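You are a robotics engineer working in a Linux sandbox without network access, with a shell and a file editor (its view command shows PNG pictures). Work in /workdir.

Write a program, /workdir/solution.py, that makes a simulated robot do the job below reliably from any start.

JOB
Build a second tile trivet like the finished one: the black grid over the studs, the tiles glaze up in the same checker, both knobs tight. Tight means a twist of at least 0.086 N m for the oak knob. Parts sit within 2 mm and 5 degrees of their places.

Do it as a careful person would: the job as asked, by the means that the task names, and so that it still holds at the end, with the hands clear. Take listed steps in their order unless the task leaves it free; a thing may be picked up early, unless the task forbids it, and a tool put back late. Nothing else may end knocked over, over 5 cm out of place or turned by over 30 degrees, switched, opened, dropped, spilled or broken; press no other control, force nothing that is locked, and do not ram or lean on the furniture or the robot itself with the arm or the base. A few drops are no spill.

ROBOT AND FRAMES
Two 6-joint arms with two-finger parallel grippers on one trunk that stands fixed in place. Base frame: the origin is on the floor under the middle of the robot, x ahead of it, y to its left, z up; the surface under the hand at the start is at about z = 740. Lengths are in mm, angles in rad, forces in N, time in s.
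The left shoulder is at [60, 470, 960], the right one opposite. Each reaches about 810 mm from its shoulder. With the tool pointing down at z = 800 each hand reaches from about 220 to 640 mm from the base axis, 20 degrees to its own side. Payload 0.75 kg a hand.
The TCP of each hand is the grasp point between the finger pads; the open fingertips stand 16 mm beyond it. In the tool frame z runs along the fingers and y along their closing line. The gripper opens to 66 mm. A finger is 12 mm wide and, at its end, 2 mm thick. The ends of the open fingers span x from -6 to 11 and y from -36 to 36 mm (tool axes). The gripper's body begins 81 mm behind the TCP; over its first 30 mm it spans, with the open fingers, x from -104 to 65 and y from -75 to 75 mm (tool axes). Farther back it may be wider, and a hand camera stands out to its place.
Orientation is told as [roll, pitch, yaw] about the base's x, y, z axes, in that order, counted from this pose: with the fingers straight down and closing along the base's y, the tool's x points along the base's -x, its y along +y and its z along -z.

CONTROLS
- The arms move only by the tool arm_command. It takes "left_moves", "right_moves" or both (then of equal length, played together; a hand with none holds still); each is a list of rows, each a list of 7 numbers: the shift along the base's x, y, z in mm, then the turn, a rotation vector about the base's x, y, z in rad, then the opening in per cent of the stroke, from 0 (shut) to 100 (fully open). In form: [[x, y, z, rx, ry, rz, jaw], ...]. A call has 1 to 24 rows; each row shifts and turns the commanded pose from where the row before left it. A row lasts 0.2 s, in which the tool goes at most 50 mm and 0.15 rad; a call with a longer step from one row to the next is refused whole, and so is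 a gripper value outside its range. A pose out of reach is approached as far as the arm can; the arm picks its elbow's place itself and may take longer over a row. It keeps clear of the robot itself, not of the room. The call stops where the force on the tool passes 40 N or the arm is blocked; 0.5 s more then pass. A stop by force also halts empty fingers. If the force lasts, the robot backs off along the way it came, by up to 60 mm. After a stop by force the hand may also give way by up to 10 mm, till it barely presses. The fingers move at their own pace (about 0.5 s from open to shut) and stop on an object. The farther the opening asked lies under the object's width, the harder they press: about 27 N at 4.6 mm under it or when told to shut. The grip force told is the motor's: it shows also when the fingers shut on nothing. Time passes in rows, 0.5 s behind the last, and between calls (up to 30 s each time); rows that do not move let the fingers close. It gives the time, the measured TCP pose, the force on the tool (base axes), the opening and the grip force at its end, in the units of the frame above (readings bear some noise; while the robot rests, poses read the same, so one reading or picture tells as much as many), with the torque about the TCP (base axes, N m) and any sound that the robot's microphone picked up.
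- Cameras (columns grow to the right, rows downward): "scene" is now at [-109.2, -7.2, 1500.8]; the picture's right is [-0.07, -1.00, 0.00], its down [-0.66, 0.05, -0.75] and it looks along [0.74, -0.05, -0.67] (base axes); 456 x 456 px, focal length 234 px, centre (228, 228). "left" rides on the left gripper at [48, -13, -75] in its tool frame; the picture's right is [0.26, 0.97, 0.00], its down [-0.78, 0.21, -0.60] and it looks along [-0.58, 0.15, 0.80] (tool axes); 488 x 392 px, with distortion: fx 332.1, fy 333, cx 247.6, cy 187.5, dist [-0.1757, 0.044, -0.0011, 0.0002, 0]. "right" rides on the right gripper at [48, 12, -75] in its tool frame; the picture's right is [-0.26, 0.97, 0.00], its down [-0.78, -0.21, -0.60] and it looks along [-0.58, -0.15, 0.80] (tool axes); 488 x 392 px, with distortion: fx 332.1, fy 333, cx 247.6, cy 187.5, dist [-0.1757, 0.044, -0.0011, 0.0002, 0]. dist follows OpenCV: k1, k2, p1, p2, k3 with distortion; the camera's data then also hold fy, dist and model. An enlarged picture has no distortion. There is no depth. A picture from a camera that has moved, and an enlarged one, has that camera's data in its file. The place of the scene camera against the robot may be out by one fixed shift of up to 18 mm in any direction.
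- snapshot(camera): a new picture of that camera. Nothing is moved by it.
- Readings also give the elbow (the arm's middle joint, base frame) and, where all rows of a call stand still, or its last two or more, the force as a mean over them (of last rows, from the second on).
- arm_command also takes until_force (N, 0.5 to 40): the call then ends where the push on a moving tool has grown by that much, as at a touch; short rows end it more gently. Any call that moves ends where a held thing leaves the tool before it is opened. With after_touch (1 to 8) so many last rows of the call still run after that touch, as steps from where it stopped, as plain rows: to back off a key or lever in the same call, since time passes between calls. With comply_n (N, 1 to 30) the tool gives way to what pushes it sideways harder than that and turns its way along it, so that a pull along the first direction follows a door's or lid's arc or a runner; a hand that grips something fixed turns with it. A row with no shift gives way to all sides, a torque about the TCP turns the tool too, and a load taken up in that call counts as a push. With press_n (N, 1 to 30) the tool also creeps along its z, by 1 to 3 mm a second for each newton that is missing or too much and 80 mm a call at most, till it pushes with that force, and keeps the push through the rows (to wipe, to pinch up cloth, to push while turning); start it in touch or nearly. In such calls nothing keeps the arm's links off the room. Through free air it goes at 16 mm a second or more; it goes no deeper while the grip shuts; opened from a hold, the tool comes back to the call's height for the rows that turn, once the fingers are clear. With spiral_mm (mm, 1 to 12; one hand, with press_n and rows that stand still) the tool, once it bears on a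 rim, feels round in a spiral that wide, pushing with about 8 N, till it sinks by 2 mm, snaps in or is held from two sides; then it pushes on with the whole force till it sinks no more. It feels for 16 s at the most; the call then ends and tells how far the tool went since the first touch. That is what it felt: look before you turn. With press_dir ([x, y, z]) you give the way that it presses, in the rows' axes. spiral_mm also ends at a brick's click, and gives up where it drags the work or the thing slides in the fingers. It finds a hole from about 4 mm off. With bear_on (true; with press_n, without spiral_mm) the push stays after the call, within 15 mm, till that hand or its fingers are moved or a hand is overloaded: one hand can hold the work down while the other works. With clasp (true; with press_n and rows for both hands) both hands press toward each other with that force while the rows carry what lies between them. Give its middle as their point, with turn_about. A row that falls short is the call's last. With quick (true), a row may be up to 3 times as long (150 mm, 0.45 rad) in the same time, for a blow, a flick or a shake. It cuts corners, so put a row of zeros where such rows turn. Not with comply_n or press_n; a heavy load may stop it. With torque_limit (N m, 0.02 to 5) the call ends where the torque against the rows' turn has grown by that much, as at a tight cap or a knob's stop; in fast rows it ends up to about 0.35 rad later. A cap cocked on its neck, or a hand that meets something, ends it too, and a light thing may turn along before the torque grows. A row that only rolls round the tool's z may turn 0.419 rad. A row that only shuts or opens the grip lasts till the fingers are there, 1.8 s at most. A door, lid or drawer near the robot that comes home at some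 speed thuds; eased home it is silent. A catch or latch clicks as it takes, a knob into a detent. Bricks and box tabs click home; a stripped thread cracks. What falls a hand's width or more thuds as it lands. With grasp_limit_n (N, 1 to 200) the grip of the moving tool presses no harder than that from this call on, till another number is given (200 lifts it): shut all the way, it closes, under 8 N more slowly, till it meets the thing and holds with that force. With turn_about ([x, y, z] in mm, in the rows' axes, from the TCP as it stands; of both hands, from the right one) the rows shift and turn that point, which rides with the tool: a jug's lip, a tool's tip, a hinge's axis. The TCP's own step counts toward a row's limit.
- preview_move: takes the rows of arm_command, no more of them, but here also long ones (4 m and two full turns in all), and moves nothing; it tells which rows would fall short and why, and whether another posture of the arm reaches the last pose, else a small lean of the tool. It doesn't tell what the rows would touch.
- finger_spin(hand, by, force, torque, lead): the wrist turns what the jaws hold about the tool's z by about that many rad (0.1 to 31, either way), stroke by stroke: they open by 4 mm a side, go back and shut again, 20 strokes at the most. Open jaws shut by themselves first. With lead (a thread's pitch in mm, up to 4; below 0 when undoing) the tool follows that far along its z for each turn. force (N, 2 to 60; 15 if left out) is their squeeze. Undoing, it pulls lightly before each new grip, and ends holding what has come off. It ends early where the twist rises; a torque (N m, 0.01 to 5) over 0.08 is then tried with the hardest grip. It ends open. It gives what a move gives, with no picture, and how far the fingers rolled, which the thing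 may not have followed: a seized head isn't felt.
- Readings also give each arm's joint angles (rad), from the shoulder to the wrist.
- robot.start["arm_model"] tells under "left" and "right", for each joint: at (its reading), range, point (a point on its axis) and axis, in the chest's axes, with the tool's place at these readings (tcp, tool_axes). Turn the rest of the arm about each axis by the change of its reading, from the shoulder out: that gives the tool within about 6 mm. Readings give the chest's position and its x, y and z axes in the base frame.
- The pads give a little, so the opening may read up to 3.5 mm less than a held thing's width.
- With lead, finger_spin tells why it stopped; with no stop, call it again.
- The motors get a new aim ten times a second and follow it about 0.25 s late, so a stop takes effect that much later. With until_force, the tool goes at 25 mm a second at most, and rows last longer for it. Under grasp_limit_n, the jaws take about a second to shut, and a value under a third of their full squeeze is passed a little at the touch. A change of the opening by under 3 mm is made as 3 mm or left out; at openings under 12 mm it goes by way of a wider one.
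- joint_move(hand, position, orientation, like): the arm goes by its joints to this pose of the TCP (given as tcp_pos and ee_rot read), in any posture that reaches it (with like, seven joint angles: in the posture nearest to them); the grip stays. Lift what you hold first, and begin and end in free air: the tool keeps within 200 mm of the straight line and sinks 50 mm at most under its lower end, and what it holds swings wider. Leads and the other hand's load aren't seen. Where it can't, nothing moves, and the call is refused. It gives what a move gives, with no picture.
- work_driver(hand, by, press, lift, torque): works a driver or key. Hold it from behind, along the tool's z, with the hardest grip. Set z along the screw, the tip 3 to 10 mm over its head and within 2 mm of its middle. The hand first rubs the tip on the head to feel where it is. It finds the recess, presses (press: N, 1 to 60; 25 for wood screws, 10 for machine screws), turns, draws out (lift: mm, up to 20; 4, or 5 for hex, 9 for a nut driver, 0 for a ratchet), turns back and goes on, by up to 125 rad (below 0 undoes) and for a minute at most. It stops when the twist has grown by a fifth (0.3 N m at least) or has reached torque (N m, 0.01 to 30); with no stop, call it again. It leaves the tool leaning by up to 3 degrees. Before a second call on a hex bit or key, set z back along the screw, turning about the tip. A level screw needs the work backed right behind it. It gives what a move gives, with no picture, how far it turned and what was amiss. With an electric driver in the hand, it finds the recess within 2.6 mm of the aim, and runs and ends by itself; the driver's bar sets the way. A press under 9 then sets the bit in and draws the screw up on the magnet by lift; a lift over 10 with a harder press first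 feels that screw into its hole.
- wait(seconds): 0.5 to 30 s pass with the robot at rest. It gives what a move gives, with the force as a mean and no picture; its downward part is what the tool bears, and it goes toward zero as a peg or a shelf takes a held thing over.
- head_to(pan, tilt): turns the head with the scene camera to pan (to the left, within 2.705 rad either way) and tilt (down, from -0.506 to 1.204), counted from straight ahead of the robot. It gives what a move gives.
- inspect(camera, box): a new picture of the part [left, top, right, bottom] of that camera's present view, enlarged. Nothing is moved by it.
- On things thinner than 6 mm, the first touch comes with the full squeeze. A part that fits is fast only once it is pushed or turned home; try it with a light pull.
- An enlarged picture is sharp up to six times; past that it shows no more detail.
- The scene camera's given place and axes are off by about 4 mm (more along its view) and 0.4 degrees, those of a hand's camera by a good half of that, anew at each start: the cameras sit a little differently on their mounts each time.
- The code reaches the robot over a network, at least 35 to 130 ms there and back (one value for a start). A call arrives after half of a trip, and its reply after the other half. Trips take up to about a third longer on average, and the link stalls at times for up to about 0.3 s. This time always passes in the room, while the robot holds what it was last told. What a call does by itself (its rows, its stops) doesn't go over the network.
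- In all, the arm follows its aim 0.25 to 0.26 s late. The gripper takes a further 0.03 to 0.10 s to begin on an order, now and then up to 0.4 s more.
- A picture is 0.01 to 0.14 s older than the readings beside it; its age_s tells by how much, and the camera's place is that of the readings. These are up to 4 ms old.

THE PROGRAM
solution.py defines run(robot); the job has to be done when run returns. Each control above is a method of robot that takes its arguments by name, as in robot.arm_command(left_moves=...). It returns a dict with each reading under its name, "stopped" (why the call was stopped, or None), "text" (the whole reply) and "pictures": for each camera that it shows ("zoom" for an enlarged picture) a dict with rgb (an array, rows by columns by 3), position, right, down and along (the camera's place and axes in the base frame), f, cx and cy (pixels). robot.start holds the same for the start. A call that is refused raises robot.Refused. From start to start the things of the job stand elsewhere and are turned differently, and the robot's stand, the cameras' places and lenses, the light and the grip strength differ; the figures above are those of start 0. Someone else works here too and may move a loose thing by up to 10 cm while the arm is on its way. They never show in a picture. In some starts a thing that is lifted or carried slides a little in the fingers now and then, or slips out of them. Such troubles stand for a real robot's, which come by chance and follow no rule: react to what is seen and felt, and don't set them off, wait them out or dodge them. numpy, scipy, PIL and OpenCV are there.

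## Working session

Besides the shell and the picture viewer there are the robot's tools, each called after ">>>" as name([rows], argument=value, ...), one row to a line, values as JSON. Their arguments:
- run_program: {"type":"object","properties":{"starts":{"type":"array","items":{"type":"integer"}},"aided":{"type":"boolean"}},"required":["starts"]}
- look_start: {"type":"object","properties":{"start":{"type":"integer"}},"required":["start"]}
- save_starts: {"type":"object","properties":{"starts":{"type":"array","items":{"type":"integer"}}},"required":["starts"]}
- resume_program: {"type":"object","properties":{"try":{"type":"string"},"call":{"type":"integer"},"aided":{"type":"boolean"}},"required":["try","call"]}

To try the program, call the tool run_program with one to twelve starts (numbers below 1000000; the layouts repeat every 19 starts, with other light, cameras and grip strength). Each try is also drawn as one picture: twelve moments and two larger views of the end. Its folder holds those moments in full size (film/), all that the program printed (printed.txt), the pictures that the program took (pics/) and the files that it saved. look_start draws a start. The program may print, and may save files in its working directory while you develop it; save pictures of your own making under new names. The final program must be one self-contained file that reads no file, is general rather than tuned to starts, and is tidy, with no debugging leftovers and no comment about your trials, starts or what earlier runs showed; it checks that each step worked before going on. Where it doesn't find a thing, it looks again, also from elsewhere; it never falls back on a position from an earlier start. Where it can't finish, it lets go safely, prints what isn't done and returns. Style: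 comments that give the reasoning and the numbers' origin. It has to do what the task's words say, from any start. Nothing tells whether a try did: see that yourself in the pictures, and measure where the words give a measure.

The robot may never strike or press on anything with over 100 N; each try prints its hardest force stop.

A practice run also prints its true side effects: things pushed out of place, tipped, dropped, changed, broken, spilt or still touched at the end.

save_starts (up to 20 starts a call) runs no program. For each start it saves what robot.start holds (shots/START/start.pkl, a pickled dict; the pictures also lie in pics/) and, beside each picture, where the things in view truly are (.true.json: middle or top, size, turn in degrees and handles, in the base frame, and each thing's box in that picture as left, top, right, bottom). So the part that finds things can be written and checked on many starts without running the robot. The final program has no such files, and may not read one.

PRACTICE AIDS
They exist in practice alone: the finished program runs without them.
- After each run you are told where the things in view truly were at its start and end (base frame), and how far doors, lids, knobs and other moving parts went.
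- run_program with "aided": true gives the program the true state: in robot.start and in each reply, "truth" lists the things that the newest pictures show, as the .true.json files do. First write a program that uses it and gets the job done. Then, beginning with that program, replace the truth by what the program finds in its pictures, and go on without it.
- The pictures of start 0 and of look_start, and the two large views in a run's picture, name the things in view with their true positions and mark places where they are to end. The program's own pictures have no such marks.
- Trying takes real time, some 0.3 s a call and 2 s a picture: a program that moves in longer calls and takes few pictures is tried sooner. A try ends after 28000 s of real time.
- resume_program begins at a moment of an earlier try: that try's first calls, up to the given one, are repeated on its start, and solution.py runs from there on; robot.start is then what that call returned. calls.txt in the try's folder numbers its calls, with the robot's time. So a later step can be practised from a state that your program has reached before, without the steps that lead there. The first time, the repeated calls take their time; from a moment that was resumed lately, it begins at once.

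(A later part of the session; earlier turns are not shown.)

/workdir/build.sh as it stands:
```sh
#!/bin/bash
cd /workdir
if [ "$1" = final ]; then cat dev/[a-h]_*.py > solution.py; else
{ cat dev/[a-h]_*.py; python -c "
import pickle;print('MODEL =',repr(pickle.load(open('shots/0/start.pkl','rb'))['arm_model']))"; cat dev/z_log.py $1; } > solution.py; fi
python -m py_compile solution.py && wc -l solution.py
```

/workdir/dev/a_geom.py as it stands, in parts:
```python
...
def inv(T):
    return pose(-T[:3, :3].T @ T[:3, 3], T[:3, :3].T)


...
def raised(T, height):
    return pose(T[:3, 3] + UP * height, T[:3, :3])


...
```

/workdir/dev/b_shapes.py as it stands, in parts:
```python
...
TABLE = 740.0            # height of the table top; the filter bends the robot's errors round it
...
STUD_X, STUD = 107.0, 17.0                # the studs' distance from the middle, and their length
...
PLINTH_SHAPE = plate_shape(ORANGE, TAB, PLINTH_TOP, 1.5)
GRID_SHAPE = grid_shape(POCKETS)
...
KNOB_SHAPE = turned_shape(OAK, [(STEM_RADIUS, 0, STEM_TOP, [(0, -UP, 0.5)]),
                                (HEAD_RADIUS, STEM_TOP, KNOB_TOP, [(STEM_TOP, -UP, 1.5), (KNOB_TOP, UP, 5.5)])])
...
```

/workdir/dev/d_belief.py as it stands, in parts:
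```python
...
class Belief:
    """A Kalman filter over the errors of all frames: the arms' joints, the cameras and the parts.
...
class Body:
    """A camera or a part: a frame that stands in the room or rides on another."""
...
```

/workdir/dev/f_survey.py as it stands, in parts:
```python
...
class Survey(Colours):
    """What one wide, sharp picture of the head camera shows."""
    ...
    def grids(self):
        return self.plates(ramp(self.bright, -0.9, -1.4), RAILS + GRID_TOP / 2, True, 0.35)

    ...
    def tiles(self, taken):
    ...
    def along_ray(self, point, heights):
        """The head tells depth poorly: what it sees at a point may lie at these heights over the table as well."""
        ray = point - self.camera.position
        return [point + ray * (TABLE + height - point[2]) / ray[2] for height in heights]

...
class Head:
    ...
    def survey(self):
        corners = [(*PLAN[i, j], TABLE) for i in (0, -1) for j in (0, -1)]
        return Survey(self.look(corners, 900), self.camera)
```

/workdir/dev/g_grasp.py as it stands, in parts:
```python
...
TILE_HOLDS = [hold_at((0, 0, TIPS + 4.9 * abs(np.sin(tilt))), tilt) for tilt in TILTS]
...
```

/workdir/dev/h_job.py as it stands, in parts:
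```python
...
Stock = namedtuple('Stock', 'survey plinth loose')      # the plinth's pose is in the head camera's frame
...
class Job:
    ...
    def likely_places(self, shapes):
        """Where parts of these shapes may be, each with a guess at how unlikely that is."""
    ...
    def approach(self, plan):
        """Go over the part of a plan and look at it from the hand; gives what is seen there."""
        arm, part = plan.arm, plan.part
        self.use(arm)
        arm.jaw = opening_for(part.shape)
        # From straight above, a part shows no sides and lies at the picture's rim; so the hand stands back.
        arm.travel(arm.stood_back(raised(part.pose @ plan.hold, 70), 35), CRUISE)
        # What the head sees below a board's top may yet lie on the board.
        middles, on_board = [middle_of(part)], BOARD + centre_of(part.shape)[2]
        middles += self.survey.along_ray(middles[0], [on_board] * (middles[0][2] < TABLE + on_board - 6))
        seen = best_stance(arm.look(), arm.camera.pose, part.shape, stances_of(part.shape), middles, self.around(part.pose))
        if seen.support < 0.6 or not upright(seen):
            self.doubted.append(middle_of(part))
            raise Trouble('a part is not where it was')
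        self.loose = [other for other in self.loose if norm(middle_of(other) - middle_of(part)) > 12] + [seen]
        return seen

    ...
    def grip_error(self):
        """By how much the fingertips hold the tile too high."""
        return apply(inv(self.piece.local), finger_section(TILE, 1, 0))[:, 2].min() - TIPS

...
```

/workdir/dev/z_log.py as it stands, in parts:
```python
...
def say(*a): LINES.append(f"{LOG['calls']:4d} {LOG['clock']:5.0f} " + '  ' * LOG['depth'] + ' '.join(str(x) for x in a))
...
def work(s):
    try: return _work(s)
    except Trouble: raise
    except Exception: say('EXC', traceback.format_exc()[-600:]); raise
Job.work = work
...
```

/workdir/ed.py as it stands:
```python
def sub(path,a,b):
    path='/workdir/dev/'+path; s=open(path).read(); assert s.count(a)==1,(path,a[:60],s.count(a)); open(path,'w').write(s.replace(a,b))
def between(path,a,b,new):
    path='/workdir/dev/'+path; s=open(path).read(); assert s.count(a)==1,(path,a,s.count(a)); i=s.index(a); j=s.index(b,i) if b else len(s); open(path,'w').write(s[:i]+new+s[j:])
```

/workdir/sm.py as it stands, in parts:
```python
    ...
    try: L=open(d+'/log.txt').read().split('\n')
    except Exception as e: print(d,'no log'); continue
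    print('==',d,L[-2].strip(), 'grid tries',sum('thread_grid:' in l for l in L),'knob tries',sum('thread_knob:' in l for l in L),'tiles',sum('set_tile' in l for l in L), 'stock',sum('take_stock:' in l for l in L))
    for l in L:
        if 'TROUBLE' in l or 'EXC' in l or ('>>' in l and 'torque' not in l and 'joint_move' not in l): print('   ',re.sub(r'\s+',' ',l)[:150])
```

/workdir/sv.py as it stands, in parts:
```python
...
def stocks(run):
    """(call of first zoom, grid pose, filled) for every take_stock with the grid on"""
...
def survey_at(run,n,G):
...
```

>>> run_program(starts=[55,57,58,59,66,68,70,72], aided=true)

```text
start 55: the program ran to its end; ended at 546 s after 246 calls; force stops 0; side effects: none; picture: runs/042_start55/film.png
truly, at the start (base frame, mm): bare oak plinth middle [532.0, -66.0, 758.0], turned -86.0 degrees; black tile grid middle [429.0, -387.0, 764.0], turned -92.0 degrees; green tile middle [450.0, 276.0, 756.0], turned -98.0 degrees; cream tile middle [427.0, 132.0, 756.0], turned -30.0 degrees; green tile middle [445.0, 202.0, 756.0], turned -91.0 degrees; cream tile middle [515.0, 123.0, 756.0], turned -90.0 degrees; green tile middle [524.0, 271.0, 756.0], turned -95.0 degrees; cream tile middle [519.0, 197.0, 756.0], turned -97.0 degrees; green tile middle [593.0, 193.0, 756.0], turned -94.0 degrees; cream tile middle [589.0, 119.0, 756.0], turned -96.0 degrees; green tile middle [598.0, 266.0, 756.0], turned -92.0 degrees; oak knob middle [391.0, -572.0, 756.0], turned -144.0 degrees; oak knob middle [454.0, -554.0, 756.0], turned 53.0 degrees; tile board middle [519.0, 197.0, 744.0], turned -94.0 degrees
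truly, at the end (base frame, mm): bare oak plinth middle [402.0, -47.0, 758.0], turned -90.0 degrees; black tile grid middle [401.0, -48.0, 762.0], turned 90.0 degrees; green tile middle [450.0, 276.0, 756.0], turned -98.0 degrees; cream tile middle [427.0, 132.0, 756.0], turned -30.0 degrees; green tile middle [445.0, 202.0, 756.0], turned -91.0 degrees; cream tile middle [515.0, 123.0, 756.0], turned -90.0 degrees; green tile middle [524.0, 271.0, 756.0], turned -95.0 degrees; cream tile middle [519.0, 197.0, 756.0], turned -97.0 degrees; green tile middle [593.0, 193.0, 756.0], turned -94.0 degrees; cream tile middle [589.0, 119.0, 756.0], turned -96.0 degrees; green tile middle [598.0, 266.0, 756.0], turned -92.0 degrees; oak knob middle [391.0, -572.0, 756.0], turned -144.0 degrees; oak knob middle [454.0, -554.0, 756.0], turned 53.0 degrees; grid board middle [429.0, -387.0, 750.0], turned -92.0 degrees
Starting over from a new look: can't multiply sequence by non-int of type 'numpy.bool'
Starting over from a new look: can't multiply sequence by non-int of type 'numpy.bool'
Starting over from a new look: can't multiply sequence by non-int of type 'numpy.bool'
Starting over from a new look: can't multiply sequence by non-int of type 'numpy.bool'
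Starting over from a new look: can't multiply sequence by non-int of type 'numpy.bool'
Starting over from a new look: can't multiply sequence by non-int of type 'numpy.bool'
Starting over from a new look: can't multiply sequence by non-int of type 'numpy.bool'
Starting over from a new look: can't multiply sequence by non-int of type 'numpy.bool'
Starting over from a new look: can't multiply sequence by non-int of type 'numpy.bool'
Starting over from a new look: can't multiply sequence by non-int of type 'numpy.bool'
Starting over from a new look: can't multiply sequence by non-int of type 'numpy.bool'
Starting over from a new look: can't multiply sequence by non-int of type 'numpy.bool'
Not done: 9 of the tiles not set, 2 of the knobs not tight
, TILE_HOLDS, s
 189   421 EXC ^^^^^^^
  File "solution.py", line 1977, in set_tile
    seat = self.fetch(parts, TILE_HOLDS, s
 200   444 EXC ^^^^^^^
  File "solution.py", line 1977, in set_tile
    seat = self.fetch(parts, TILE_HOLDS, s
 211   468 EXC ^^^^^^^
  File "solution.py", line 1977, in set_tile
    seat = self.fetch(parts, TILE_HOLDS, s
 222   493 EXC ^^^^^^^
  File "solution.py", line 1977, in set_tile
    seat = self.fetch(parts, TILE_HOLDS, s
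 233   518 EXC ^^^^^^^
  File "solution.py", line 1977, in set_tile
    seat = self.fetch(parts, TILE_HOLDS, s
 244   543 EXC ^^^^^^^
  File "solution.py", line 1977, in set_tile
    seat = self.fetch(parts, TILE_HOLDS, s
 246   546 cpu 299

start 57: the program ran to its end; ended at 428 s after 204 calls; force stops 0; side effects: none; picture: runs/042_start57/film.png
truly, at the start (base frame, mm): bare oak plinth middle [530.0, 25.0, 758.0], turned -90.0 degrees; black tile grid middle [435.0, -271.0, 764.0], turned -88.0 degrees; green tile middle [450.0, 355.0, 756.0], turned -89.0 degrees; cream tile middle [421.0, 211.0, 754.0], turned -174.0 degrees; green tile middle [457.0, 282.0, 756.0], turned -82.0 degrees; cream tile middle [537.0, 214.0, 756.0], turned -81.0 degrees; green tile middle [524.0, 362.0, 756.0], turned -86.0 degrees; cream tile middle [530.0, 288.0, 756.0], turned -88.0 degrees; green tile middle [604.0, 294.0, 756.0], turned -85.0 degrees; cream tile middle [610.0, 220.0, 756.0], turned -87.0 degrees; green tile middle [598.0, 368.0, 756.0], turned -83.0 degrees; oak knob middle [367.0, -406.0, 765.0], turned -88.0 degrees; oak knob middle [465.0, -475.0, 756.0], turned -131.0 degrees; tile board middle [530.0, 288.0, 744.0], turned -85.0 degrees; grid board middle [435.0, -271.0, 750.0], turned -88.0 degrees; blue t-shirt middle [698.0, 604.0, 784.0], its own corners (two of the hem, then the upper outer ends) [[809.0, 608.0, 743.0], [695.0, 605.0, 741.0], [798.0, 675.0, 741.0], [773.0, 545.0, 741.0]], the middle of its top edge [575.0, 636.0, 743.0], 12% lying open
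truly, at the end (base frame, mm): bare oak plinth middle [398.0, 28.0, 758.0], turned -89.0 degrees; black tile grid middle [397.0, 28.0, 762.0], turned 91.0 degrees; green tile middle [450.0, 355.0, 756.0], turned -89.0 degrees; cream tile middle [421.0, 211.0, 754.0], turned -174.0 degrees; green tile middle [457.0, 282.0, 756.0], turned -82.0 degrees; cream tile middle [537.0, 214.0, 756.0], turned -81.0 degrees; green tile middle [524.0, 362.0, 756.0], turned -86.0 degrees; cream tile middle [530.0, 288.0, 756.0], turned -88.0 degrees; green tile middle [604.0, 294.0, 756.0], turned -85.0 degrees; cream tile middle [610.0, 220.0, 756.0], turned -87.0 degrees; green tile middle [598.0, 368.0, 756.0], turned -83.0 degrees; oak knob middle [367.0, -406.0, 765.0], turned -88.0 degrees; oak knob middle [465.0, -475.0, 756.0], turned -131.0 degrees; grid board middle [435.0, -271.0, 750.0], turned -88.0 degrees; tile board middle [530.0, 288.0, 744.0], turned -85.0 degrees
Starting over from a new look: can't multiply sequence by non-int of type 'numpy.bool'
Starting over from a new look: can't multiply sequence by non-int of type 'numpy.bool'
Starting over from a new look: can't multiply sequence by non-int of type 'numpy.bool'
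Starting over from a new look: can't multiply sequence by non-int of type 'numpy.bool'
Starting over from a new look: can't multiply sequence by non-int of type 'numpy.bool'
Starting over from a new look: can't multiply sequence by non-int of type 'numpy.bool'
Starting over from a new look: can't multiply sequence by non-int of type 'numpy.bool'
Starting over from a new look: can't multiply sequence by non-int of type 'numpy.bool'
Starting over from a new look: can't multiply sequence by non-int of type 'numpy.bool'
Starting over from a new look: can't multiply sequence by non-int of type 'numpy.bool'
Starting over from a new look: can't multiply sequence by non-int of type 'numpy.bool'
Starting over from a new look: can't multiply sequence by non-int of type 'numpy.bool'
Not done: 9 of the tiles not set, 2 of the knobs not tight
, TILE_HOLDS, s
 147   315 EXC ^^^^^^^
  File "solution.py", line 1977, in set_tile
    seat = self.fetch(parts, TILE_HOLDS, s
 158   336 EXC ^^^^^^^
  File "solution.py", line 1977, in set_tile
    seat = self.fetch(parts, TILE_HOLDS, s
 169   361 EXC ^^^^^^^
  File "solution.py", line 1977, in set_tile
    seat = self.fetch(parts, TILE_HOLDS, s
 180   384 EXC ^^^^^^^
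  File "solution.py", line 1977, in set_tile
    seat = self.fetch(parts, TILE_HOLDS, s
 191   405 EXC ^^^^^^^
  File "solution.py", line 1977, in set_tile
    seat = self.fetch(parts, TILE_HOLDS, s
 202   425 EXC ^^^^^^^
  File "solution.py", line 1977, in set_tile
    seat = self.fetch(parts, TILE_HOLDS, s
 204   428 cpu 232

start 58: the program ran to its end; ended at 353 s after 199 calls; force stops 0; side effects: none; picture: runs/042_start58/film.png
truly, at the start (base frame, mm): bare oak plinth middle [480.0, 20.0, 758.0], turned -98.0 degrees; black tile grid middle [476.0, -300.0, 764.0], turned -89.0 degrees; green tile middle [426.0, 379.0, 756.0], turned -94.0 degrees; cream tile middle [426.0, 231.0, 756.0], turned -89.0 degrees; green tile middle [426.0, 305.0, 756.0], turned -87.0 degrees; cream tile middle [500.0, 231.0, 756.0], turned -86.0 degrees; green tile middle [500.0, 379.0, 756.0], turned -91.0 degrees; cream tile middle [500.0, 305.0, 756.0], turned -93.0 degrees; green tile middle [589.0, 306.0, 756.0], turned -7.0 degrees; cream tile middle [574.0, 231.0, 756.0], turned -92.0 degrees; green tile middle [574.0, 379.0, 756.0], turned -88.0 degrees; oak knob middle [405.0, -433.0, 765.0], turned -89.0 degrees; oak knob middle [340.0, -455.0, 756.0], turned 175.0 degrees; tile board middle [500.0, 305.0, 744.0], turned -90.0 degrees; grid board middle [476.0, -300.0, 750.0], turned -89.0 degrees
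truly, at the end (base frame, mm): bare oak plinth middle [412.0, -1.0, 758.0], turned -88.0 degrees; black tile grid middle [411.0, -2.0, 762.0], turned 92.0 degrees; green tile middle [426.0, 379.0, 756.0], turned -94.0 degrees; cream tile middle [426.0, 231.0, 756.0], turned -89.0 degrees; green tile middle [426.0, 305.0, 756.0], turned -87.0 degrees; cream tile middle [500.0, 231.0, 756.0], turned -86.0 degrees; green tile middle [500.0, 379.0, 756.0], turned -91.0 degrees; cream tile middle [500.0, 305.0, 756.0], turned -93.0 degrees; green tile middle [589.0, 306.0, 756.0], turned -7.0 degrees; cream tile middle [574.0, 231.0, 756.0], turned -92.0 degrees; green tile middle [574.0, 379.0, 756.0], turned -88.0 degrees; oak knob middle [405.0, -433.0, 765.0], turned -89.0 degrees; oak knob middle [340.0, -455.0, 756.0], turned 175.0 degrees; grid board middle [476.0, -300.0, 750.0], turned -89.0 degrees; tile board middle [500.0, 305.0, 744.0], turned -90.0 degrees
Starting over from a new look: can't multiply sequence by non-int of type 'numpy.bool'
Starting over from a new look: can't multiply sequence by non-int of type 'numpy.bool'
Starting over from a new look: can't multiply sequence by non-int of type 'numpy.bool'
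Starting over from a new look: can't multiply sequence by non-int of type 'numpy.bool'
Starting over from a new look: can't multiply sequence by non-int of type 'numpy.bool'
Starting over from a new look: can't multiply sequence by non-int of type 'numpy.bool'
Starting over from a new look: can't multiply sequence by non-int of type 'numpy.bool'
Starting over from a new look: can't multiply sequence by non-int of type 'numpy.bool'
Starting over from a new look: can't multiply sequence by non-int of type 'numpy.bool'
Starting over from a new look: can't multiply sequence by non-int of type 'numpy.bool'
Starting over from a new look: can't multiply sequence by non-int of type 'numpy.bool'
Starting over from a new look: can't multiply sequence by non-int of type 'numpy.bool'
Not done: 9 of the tiles not set, 2 of the knobs not tight
, TILE_HOLDS, s
 142   257 EXC ^^^^^^^
  File "solution.py", line 1977, in set_tile
    seat = self.fetch(parts, TILE_HOLDS, s
 153   277 EXC ^^^^^^^
  File "solution.py", line 1977, in set_tile
    seat = self.fetch(parts, TILE_HOLDS, s
 164   296 EXC ^^^^^^^
  File "solution.py", line 1977, in set_tile
    seat = self.fetch(parts, TILE_HOLDS, s
 175   314 EXC ^^^^^^^
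  File "solution.py", line 1977, in set_tile
    seat = self.fetch(parts, TILE_HOLDS, s
 186   333 EXC ^^^^^^^
  File "solution.py", line 1977, in set_tile
    seat = self.fetch(parts, TILE_HOLDS, s
 197   351 EXC ^^^^^^^
  File "solution.py", line 1977, in set_tile
    seat = self.fetch(parts, TILE_HOLDS, s
 199   353 cpu 173

start 59: the program ran to its end; ended at 423 s after 215 calls; force stops 0; side effects: none; picture: runs/042_start59/film.png
truly, at the start (base frame, mm): bare oak plinth middle [494.0, -73.0, 758.0], turned -89.0 degrees; black tile grid middle [385.0, -376.0, 764.0], turned -89.0 degrees; green tile middle [355.0, 258.0, 756.0], turned 30.0 degrees; cream tile middle [342.0, 105.0, 755.0], turned 83.0 degrees; green tile middle [380.0, 187.0, 756.0], turned -85.0 degrees; cream tile middle [456.0, 115.0, 756.0], turned -84.0 degrees; green tile middle [452.0, 263.0, 756.0], turned -89.0 degrees; cream tile middle [454.0, 189.0, 756.0], turned -91.0 degrees; green tile middle [528.0, 191.0, 756.0], turned -88.0 degrees; cream tile middle [557.0, 127.0, 756.0], turned 73.0 degrees; green tile middle [526.0, 265.0, 756.0], turned -86.0 degrees; oak knob middle [314.0, -509.0, 765.0], turned -89.0 degrees; oak knob middle [477.0, -572.0, 756.0], turned 93.0 degrees; tile board middle [454.0, 189.0, 744.0], turned -88.0 degrees; grid board middle [385.0, -376.0, 750.0], turned -89.0 degrees
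truly, at the end (base frame, mm): bare oak plinth middle [351.0, -60.0, 758.0], turned -91.0 degrees; black tile grid middle [351.0, -61.0, 762.0], turned 89.0 degrees; green tile middle [355.0, 258.0, 756.0], turned 30.0 degrees; cream tile middle [342.0, 105.0, 755.0], turned 83.0 degrees; green tile middle [380.0, 187.0, 756.0], turned -85.0 degrees; cream tile middle [456.0, 115.0, 756.0], turned -84.0 degrees; green tile middle [452.0, 263.0, 756.0], turned -89.0 degrees; cream tile middle [454.0, 189.0, 756.0], turned -91.0 degrees; green tile middle [528.0, 191.0, 756.0], turned -88.0 degrees; cream tile middle [557.0, 127.0, 756.0], turned 73.0 degrees; green tile middle [526.0, 265.0, 756.0], turned -86.0 degrees; oak knob middle [314.0, -509.0, 765.0], turned -89.0 degrees; oak knob middle [477.0, -572.0, 756.0], turned 93.0 degrees; grid board middle [385.0, -376.0, 750.0], turned -89.0 degrees
Starting over from a new look: can't multiply sequence by non-int of type 'numpy.bool'
Starting over from a new look: can't multiply sequence by non-int of type 'numpy.bool'
Starting over from a new look: can't multiply sequence by non-int of type 'numpy.bool'
Starting over from a new look: can't multiply sequence by non-int of type 'numpy.bool'
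Starting over from a new look: can't multiply sequence by non-int of type 'numpy.bool'
Starting over from a new look: can't multiply sequence by non-int of type 'numpy.bool'
Starting over from a new look: can't multiply sequence by non-int of type 'numpy.bool'
Starting over from a new look: can't multiply sequence by non-int of type 'numpy.bool'
Starting over from a new look: can't multiply sequence by non-int of type 'numpy.bool'
Starting over from a new look: can't multiply sequence by non-int of type 'numpy.bool'
Starting over from a new look: can't multiply sequence by non-int of type 'numpy.bool'
Starting over from a new look: can't multiply sequence by non-int of type 'numpy.bool'
Not done: 9 of the tiles not set, 2 of the knobs not tight
, TILE_HOLDS, s
 153   304 EXC ^^^^^^^
  File "solution.py", line 1977, in set_tile
    seat = self.fetch(parts, TILE_HOLDS, s
 165   327 EXC ^^^^^^^
  File "solution.py", line 1977, in set_tile
    seat = self.fetch(parts, TILE_HOLDS, s
 177   350 EXC ^^^^^^^
  File "solution.py", line 1977, in set_tile
    seat = self.fetch(parts, TILE_HOLDS, s
 189   375 EXC ^^^^^^^
  File "solution.py", line 1977, in set_tile
    seat = self.fetch(parts, TILE_HOLDS, s
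 201   397 EXC ^^^^^^^
  File "solution.py", line 1977, in set_tile
    seat = self.fetch(parts, TILE_HOLDS, s
 213   420 EXC ^^^^^^^
  File "solution.py", line 1977, in set_tile
    seat = self.fetch(parts, TILE_HOLDS, s
 215   423 cpu 190

start 66: the program ran to its end; ended at 436 s after 204 calls; force stops 0; side effects: none; picture: runs/042_start66/film.png
truly, at the start (base frame, mm): bare oak plinth middle [484.0, 72.0, 758.0], turned -86.0 degrees; black tile grid middle [386.0, -225.0, 764.0], turned -89.0 degrees; green tile middle [386.0, 435.0, 756.0], turned -98.0 degrees; cream tile middle [375.0, 288.0, 756.0], turned -93.0 degrees; green tile middle [381.0, 362.0, 756.0], turned -91.0 degrees; cream tile middle [449.0, 282.0, 756.0], turned -90.0 degrees; green tile middle [460.0, 430.0, 756.0], turned -95.0 degrees; cream tile middle [455.0, 356.0, 756.0], turned -97.0 degrees; green tile middle [528.0, 350.0, 756.0], turned -94.0 degrees; cream tile middle [592.0, 299.0, 747.0], turned -98.0 degrees; green tile middle [534.0, 424.0, 756.0], turned -92.0 degrees; oak knob middle [316.0, -359.0, 765.0], turned -89.0 degrees; oak knob middle [444.0, -422.0, 756.0], turned -172.0 degrees; grid board middle [386.0, -225.0, 750.0], turned -89.0 degrees; tile board middle [455.0, 356.0, 744.0], turned -94.0 degrees
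truly, at the end (base frame, mm): bare oak plinth middle [361.0, 70.0, 758.0], turned -89.0 degrees; black tile grid middle [361.0, 69.0, 762.0], turned 91.0 degrees; green tile middle [386.0, 435.0, 756.0], turned -98.0 degrees; cream tile middle [375.0, 288.0, 756.0], turned -93.0 degrees; green tile middle [381.0, 362.0, 756.0], turned -91.0 degrees; cream tile middle [449.0, 282.0, 756.0], turned -90.0 degrees; green tile middle [460.0, 430.0, 756.0], turned -95.0 degrees; cream tile middle [455.0, 356.0, 756.0], turned -97.0 degrees; green tile middle [528.0, 350.0, 756.0], turned -94.0 degrees; cream tile middle [592.0, 299.0, 747.0], turned -98.0 degrees; green tile middle [534.0, 424.0, 756.0], turned -92.0 degrees; oak knob middle [316.0, -359.0, 765.0], turned -89.0 degrees; oak knob middle [444.0, -422.0, 756.0], turned -172.0 degrees; tile board middle [455.0, 356.0, 744.0], turned -94.0 degrees; grid board middle [386.0, -225.0, 750.0], turned -89.0 degrees
Starting over from a new look: can't multiply sequence by non-int of type 'numpy.bool'
Starting over from a new look: can't multiply sequence by non-int of type 'numpy.bool'
Starting over from a new look: can't multiply sequence by non-int of type 'numpy.bool'
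Starting over from a new look: can't multiply sequence by non-int of type 'numpy.bool'
Starting over from a new look: can't multiply sequence by non-int of type 'numpy.bool'
Starting over from a new look: can't multiply sequence by non-int of type 'numpy.bool'
Starting over from a new look: can't multiply sequence by non-int of type 'numpy.bool'
Starting over from a new look: can't multiply sequence by non-int of type 'numpy.bool'
Starting over from a new look: can't multiply sequence by non-int of type 'numpy.bool'
Starting over from a new look: can't multiply sequence by non-int of type 'numpy.bool'
Starting over from a new look: can't multiply sequence by non-int of type 'numpy.bool'
Starting over from a new look: can't multiply sequence by non-int of type 'numpy.bool'
Not done: 9 of the tiles not set, 2 of the knobs not tight
, TILE_HOLDS, s
 147   314 EXC ^^^^^^^
  File "solution.py", line 1977, in set_tile
    seat = self.fetch(parts, TILE_HOLDS, s
 158   340 EXC ^^^^^^^
  File "solution.py", line 1977, in set_tile
    seat = self.fetch(parts, TILE_HOLDS, s
 169   366 EXC ^^^^^^^
  File "solution.py", line 1977, in set_tile
    seat = self.fetch(parts, TILE_HOLDS, s
 180   388 EXC ^^^^^^^
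  File "solution.py", line 1977, in set_tile
    seat = self.fetch(parts, TILE_HOLDS, s
 191   410 EXC ^^^^^^^
  File "solution.py", line 1977, in set_tile
    seat = self.fetch(parts, TILE_HOLDS, s
 202   433 EXC ^^^^^^^
  File "solution.py", line 1977, in set_tile
    seat = self.fetch(parts, TILE_HOLDS, s
 204   436 cpu 253

start 68: the program ran to its end; ended at 321 s after 223 calls; force stops 0; side effects: none; picture: runs/042_start68/film.png
truly, at the start (base frame, mm): bare oak plinth middle [450.0, 77.0, 758.0], turned -93.0 degrees; black tile grid middle [408.0, -225.0, 764.0], turned -95.0 degrees; green tile middle [399.0, 441.0, 756.0], turned -100.0 degrees; cream tile middle [384.0, 294.0, 756.0], turned -95.0 degrees; green tile middle [391.0, 368.0, 756.0], turned -93.0 degrees; cream tile middle [458.0, 287.0, 756.0], turned -92.0 degrees; green tile middle [472.0, 434.0, 756.0], turned -97.0 degrees; cream tile middle [465.0, 360.0, 756.0], turned -99.0 degrees; green tile middle [539.0, 353.0, 756.0], turned -96.0 degrees; cream tile middle [531.0, 279.0, 756.0], turned -98.0 degrees; green tile middle [546.0, 427.0, 756.0], turned -94.0 degrees; oak knob middle [324.0, -351.0, 765.0], turned -95.0 degrees; oak knob middle [473.0, -412.0, 756.0], turned 170.0 degrees; tile board middle [465.0, 360.0, 744.0], turned -96.0 degrees; grid board middle [408.0, -225.0, 750.0], turned -95.0 degrees; blue t-shirt middle [648.0, 654.0, 784.0], its own corners (two of the hem, then the upper outer ends) [[759.0, 658.0, 743.0], [645.0, 655.0, 741.0], [748.0, 725.0, 741.0], [723.0, 595.0, 741.0]], the middle of its top edge [525.0, 686.0, 743.0], 12% lying open
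truly, at the end (base frame, mm): bare oak plinth middle [343.0, 72.0, 758.0], turned -90.0 degrees; black tile grid middle [342.0, 71.0, 762.0], turned 90.0 degrees; green tile middle [399.0, 441.0, 756.0], turned -100.0 degrees; cream tile middle [384.0, 294.0, 756.0], turned -95.0 degrees; green tile middle [391.0, 368.0, 756.0], turned -93.0 degrees; cream tile middle [458.0, 287.0, 756.0], turned -92.0 degrees; green tile middle [472.0, 434.0, 756.0], turned -97.0 degrees; cream tile middle [465.0, 360.0, 756.0], turned -99.0 degrees; green tile middle [539.0, 353.0, 756.0], turned -96.0 degrees; cream tile middle [531.0, 279.0, 756.0], turned -98.0 degrees; green tile middle [546.0, 427.0, 756.0], turned -94.0 degrees; oak knob middle [324.0, -351.0, 765.0], turned -95.0 degrees; oak knob middle [473.0, -412.0, 756.0], turned 170.0 degrees; tile board middle [465.0, 360.0, 744.0], turned -96.0 degrees; grid board middle [408.0, -226.0, 750.0], turned -95.0 degrees
Starting over from a new look: the right arm stopped: stopped in row 17 (right hand): the held thing left the tool; the commanded pose is now the measured one
Starting over from a new look: can't multiply sequence by non-int of type 'numpy.bool'
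Starting over from a new look: can't multiply sequence by non-int of type 'numpy.bool'
Starting over from a new look: can't multiply sequence by non-int of type 'numpy.bool'
Starting over from a new look: can't multiply sequence by non-int of type 'numpy.bool'
Starting over from a new look: can't multiply sequence by non-int of type 'numpy.bool'
Starting over from a new look: can't multiply sequence by non-int of type 'numpy.bool'
Starting over from a new look: can't multiply sequence by non-int of type 'numpy.bool'
Starting over from a new look: can't multiply sequence by non-int of type 'numpy.bool'
Starting over from a new look: can't multiply sequence by non-int of type 'numpy.bool'
Starting over from a new look: can't multiply sequence by non-int of type 'numpy.bool'
Starting over from a new look: can't multiply sequence by non-int of type 'numpy.bool'
Starting over from a new look: can't multiply sequence by non-int of type 'numpy.bool'
Not done: 9 of the tiles not set, 2 of the knobs not tight
s, TILE_HOLDS, s
 166   252 EXC ^^^^^^^
  File "solution.py", line 1977, in set_tile
    seat = self.fetch(parts, TILE_HOLDS, s
 177   264 EXC ^^^^^^^
  File "solution.py", line 1977, in set_tile
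    seat = self.fetch(parts, TILE_HOLDS, s
 188   277 EXC ^^^^^^^
  File "solution.py", line 1977, in set_tile
    seat = self.fetch(parts, TILE_HOLDS, s
 199   290 EXC ^^^^^^^
  File "solution.py", line 1977, in set_tile
    seat = self.fetch(parts, TILE_HOLDS, s
 210   304 EXC ^^^^^^^
  File "solution.py", line 1977, in set_tile
    seat = self.fetch(parts, TILE_HOLDS, s
 221   319 EXC ^^^^^^^
  File "solution.py", line 1977, in set_tile
    seat = self.fetch(parts, TILE_HOLDS, s
 223   321 cpu 94

start 70: the program ran to its end; ended at 453 s after 264 calls; force stops 0; side effects: none; picture: runs/042_start70/film.png
truly, at the start (base frame, mm): bare oak plinth middle [437.0, 59.0, 758.0], turned 166.0 degrees; black tile grid middle [415.0, -240.0, 764.0], turned -90.0 degrees; green tile middle [376.0, 429.0, 756.0], turned -94.0 degrees; cream tile middle [376.0, 281.0, 756.0], turned -89.0 degrees; green tile middle [376.0, 355.0, 756.0], turned -87.0 degrees; cream tile middle [450.0, 281.0, 756.0], turned -86.0 degrees; green tile middle [450.0, 429.0, 756.0], turned -91.0 degrees; cream tile middle [450.0, 355.0, 756.0], turned -93.0 degrees; green tile middle [524.0, 355.0, 756.0], turned -90.0 degrees; cream tile middle [524.0, 281.0, 756.0], turned -92.0 degrees; green tile middle [524.0, 429.0, 756.0], turned -88.0 degrees; oak knob middle [342.0, -372.0, 765.0], turned -90.0 degrees; oak knob middle [359.0, -420.0, 756.0], turned 82.0 degrees; tile board middle [450.0, 355.0, 744.0], turned -90.0 degrees; grid board middle [415.0, -240.0, 750.0], turned -90.0 degrees
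truly, at the end (base frame, mm): bare oak plinth middle [348.0, 51.0, 758.0], turned 93.0 degrees; black tile grid middle [349.0, 50.0, 762.0], turned 93.0 degrees; green tile middle [376.0, 429.0, 756.0], turned -94.0 degrees; cream tile middle [376.0, 281.0, 756.0], turned -89.0 degrees; green tile middle [376.0, 355.0, 756.0], turned -87.0 degrees; cream tile middle [450.0, 281.0, 756.0], turned -86.0 degrees; green tile middle [450.0, 429.0, 756.0], turned -91.0 degrees; cream tile middle [450.0, 355.0, 756.0], turned -93.0 degrees; green tile middle [524.0, 355.0, 756.0], turned -90.0 degrees; cream tile middle [524.0, 281.0, 756.0], turned -92.0 degrees; green tile middle [524.0, 429.0, 756.0], turned -88.0 degrees; oak knob middle [342.0, -372.0, 765.0], turned -90.0 degrees; oak knob middle [359.0, -420.0, 756.0], turned 82.0 degrees; tile board middle [450.0, 355.0, 744.0], turned -90.0 degrees; grid board middle [415.0, -240.0, 750.0], turned -90.0 degrees
Starting over from a new look: can't multiply sequence by non-int of type 'numpy.bool'
Starting over from a new look: can't multiply sequence by non-int of type 'numpy.bool'
Starting over from a new look: can't multiply sequence by non-int of type 'numpy.bool'
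Starting over from a new look: can't multiply sequence by non-int of type 'numpy.bool'
Starting over from a new look: can't multiply sequence by non-int of type 'numpy.bool'
Starting over from a new look: can't multiply sequence by non-int of type 'numpy.bool'
Starting over from a new look: can't multiply sequence by non-int of type 'numpy.bool'
Starting over from a new look: can't multiply sequence by non-int of type 'numpy.bool'
Starting over from a new look: can't multiply sequence by non-int of type 'numpy.bool'
Starting over from a new look: can't multiply sequence by non-int of type 'numpy.bool'
Starting over from a new look: can't multiply sequence by non-int of type 'numpy.bool'
Starting over from a new look: can't multiply sequence by non-int of type 'numpy.bool'
Not done: 9 of the tiles not set, 2 of the knobs not tight
, TILE_HOLDS, s
 196   330 EXC ^^^^^^^
  File "solution.py", line 1977, in set_tile
    seat = self.fetch(parts, TILE_HOLDS, s
 210   354 EXC ^^^^^^^
  File "solution.py", line 1977, in set_tile
    seat = self.fetch(parts, TILE_HOLDS, s
 223   379 EXC ^^^^^^^
  File "solution.py", line 1977, in set_tile
    seat = self.fetch(parts, TILE_HOLDS, s
 237   413 EXC ^^^^^^^
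  File "solution.py", line 1977, in set_tile
    seat = self.fetch(parts, TILE_HOLDS, s
 251   436 EXC ^^^^^^^
  File "solution.py", line 1977, in set_tile
    seat = self.fetch(parts, TILE_HOLDS, s
 262   450 EXC ^^^^^^^
  File "solution.py", line 1977, in set_tile
    seat = self.fetch(parts, TILE_HOLDS, s
 264   453 cpu 136

start 72: the program ran to its end; ended at 516 s after 256 calls; force stops 0; side effects: none; picture: runs/042_start72/film.png
truly, at the start (base frame, mm): bare oak plinth middle [472.0, 25.0, 758.0], turned 0.0 degrees; black tile grid middle [483.0, -294.0, 764.0], turned -102.0 degrees; green tile middle [426.0, 329.0, 756.0], turned -94.0 degrees; cream tile middle [426.0, 181.0, 756.0], turned -89.0 degrees; green tile middle [426.0, 255.0, 756.0], turned -87.0 degrees; cream tile middle [500.0, 181.0, 756.0], turned -86.0 degrees; green tile middle [500.0, 329.0, 756.0], turned -91.0 degrees; cream tile middle [500.0, 255.0, 756.0], turned -93.0 degrees; green tile middle [574.0, 255.0, 756.0], turned -90.0 degrees; cream tile middle [574.0, 181.0, 756.0], turned -92.0 degrees; green tile middle [589.0, 325.0, 756.0], turned 38.0 degrees; oak knob middle [369.0, -524.0, 756.0], turned 155.0 degrees; oak knob middle [526.0, -439.0, 765.0], turned -102.0 degrees; grid board middle [483.0, -294.0, 750.0], turned -102.0 degrees; tile board middle [500.0, 255.0, 744.0], turned -90.0 degrees
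truly, at the end (base frame, mm): bare oak plinth middle [400.0, 11.0, 758.0], turned -87.0 degrees; black tile grid middle [400.0, 11.0, 762.0], turned 93.0 degrees; green tile middle [426.0, 329.0, 756.0], turned -94.0 degrees; cream tile middle [426.0, 181.0, 756.0], turned -89.0 degrees; green tile middle [426.0, 255.0, 756.0], turned -87.0 degrees; cream tile middle [500.0, 181.0, 756.0], turned -86.0 degrees; green tile middle [500.0, 329.0, 756.0], turned -91.0 degrees; cream tile middle [500.0, 255.0, 756.0], turned -93.0 degrees; green tile middle [574.0, 255.0, 756.0], turned -90.0 degrees; cream tile middle [574.0, 181.0, 756.0], turned -92.0 degrees; green tile middle [589.0, 325.0, 756.0], turned 39.0 degrees; oak knob middle [369.0, -524.0, 756.0], turned 155.0 degrees; oak knob middle [526.0, -439.0, 765.0], turned -102.0 degrees; grid board middle [483.0, -294.0, 750.0], turned -102.0 degrees; tile board middle [500.0, 255.0, 744.0], turned -90.0 degrees
Starting over from a new look: can't multiply sequence by non-int of type 'numpy.bool'
Starting over from a new look: can't multiply sequence by non-int of type 'numpy.bool'
Starting over from a new look: can't multiply sequence by non-int of type 'numpy.bool'
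Starting over from a new look: can't multiply sequence by non-int of type 'numpy.bool'
Starting over from a new look: can't multiply sequence by non-int of type 'numpy.bool'
Starting over from a new look: can't multiply sequence by non-int of type 'numpy.bool'
Starting over from a new look: can't multiply sequence by non-int of type 'numpy.bool'
Starting over from a new look: can't multiply sequence by non-int of type 'numpy.bool'
Starting over from a new look: can't multiply sequence by non-int of type 'numpy.bool'
Starting over from a new look: can't multiply sequence by non-int of type 'numpy.bool'
Starting over from a new look: can't multiply sequence by non-int of type 'numpy.bool'
Starting over from a new look: can't multiply sequence by non-int of type 'numpy.bool'
Not done: 9 of the tiles not set, 2 of the knobs not tight
, TILE_HOLDS, s
 194   414 EXC ^^^^^^^
  File "solution.py", line 1977, in set_tile
    seat = self.fetch(parts, TILE_HOLDS, s
 206   433 EXC ^^^^^^^
  File "solution.py", line 1977, in set_tile
    seat = self.fetch(parts, TILE_HOLDS, s
 218   452 EXC ^^^^^^^
  File "solution.py", line 1977, in set_tile
    seat = self.fetch(parts, TILE_HOLDS, s
 230   472 EXC ^^^^^^^
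  File "solution.py", line 1977, in set_tile
    seat = self.fetch(parts, TILE_HOLDS, s
 242   493 EXC ^^^^^^^
  File "solution.py", line 1977, in set_tile
    seat = self.fetch(parts, TILE_HOLDS, s
 254   514 EXC ^^^^^^^
  File "solution.py", line 1977, in set_tile
    seat = self.fetch(parts, TILE_HOLDS, s
 256   516 cpu 196
```

```bash
cd /workdir; python - <<'EOF'
from ed import *
sub('h_job.py','''        middles += self.survey.along_ray(middles[0], [on_board] * (middles[0][2] < TABLE + on_board - 6))
''','''        if middles[0][2] < TABLE + on_board - 6:
            middles += self.survey.along_ray(middles[0], [on_board])
''')
sub('z_log.py',"except Exception: say('EXC', traceback.format_exc()[-600:]); raise","except Exception as e:\n        say('EXC', traceback.format_exc()[-600:])\n        if type(e).__name__ != 'Refused': raise SystemExit\n        raise")
EOF
cat > t27.py <<'EOF'
from sv import *
run='runs/041_start53'; st=stocks(run)
S0=survey_at(run,*st[0][:2])[0]; S1=survey_at(run,*st[4][:2])[0]; G=st[4][1]
J=Job.__new__(Job); B=Belief(); J.survey=S1; J.head=types.SimpleNamespace(camera=S1.camera)
J.plinth=Body(B,raised(G,-20),np.ones(6),None,PLINTH_SHAPE); J.grid=Body(B,G,np.ones(6),None,GRID_SHAPE); J.filled=set(); J.tight={STUD_X}
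J.before=Stock(Survey(S0.view,S1.camera),inv(S1.camera.pose)@J.plinth.pose,S0.tiles([])); J.loose=S1.tiles([]); J.sighted=J.loose[:1]; J.model=S0.grids()[0]
for c,p in sorted(J.likely_places([KNOB_SHAPE]),key=lambda e:e[0])[:6]: print(round(float(c),2),p)
for h in TILE_HOLDS:
    J.piece=Body(B,inv(h),np.ones(6)); print(round(J.grip_error(),2),end=' ')
EOF
OMP_NUM_THREADS=1 python t27.py; ./build.sh dev/x_inject.py
```

```text
0.1 [ 526. -446.  775.]
0.1 [766. -74. 775.]
0.1 [856. 126. 775.]
0.1 [ 364. -522.  775.]
0.1 [704. -66. 775.]
0.1 [662.  -6. 775.]
-0.0 -0.01 -0.0 -0.02 0.0 -0.02 -0.0 2320 solution.py
```

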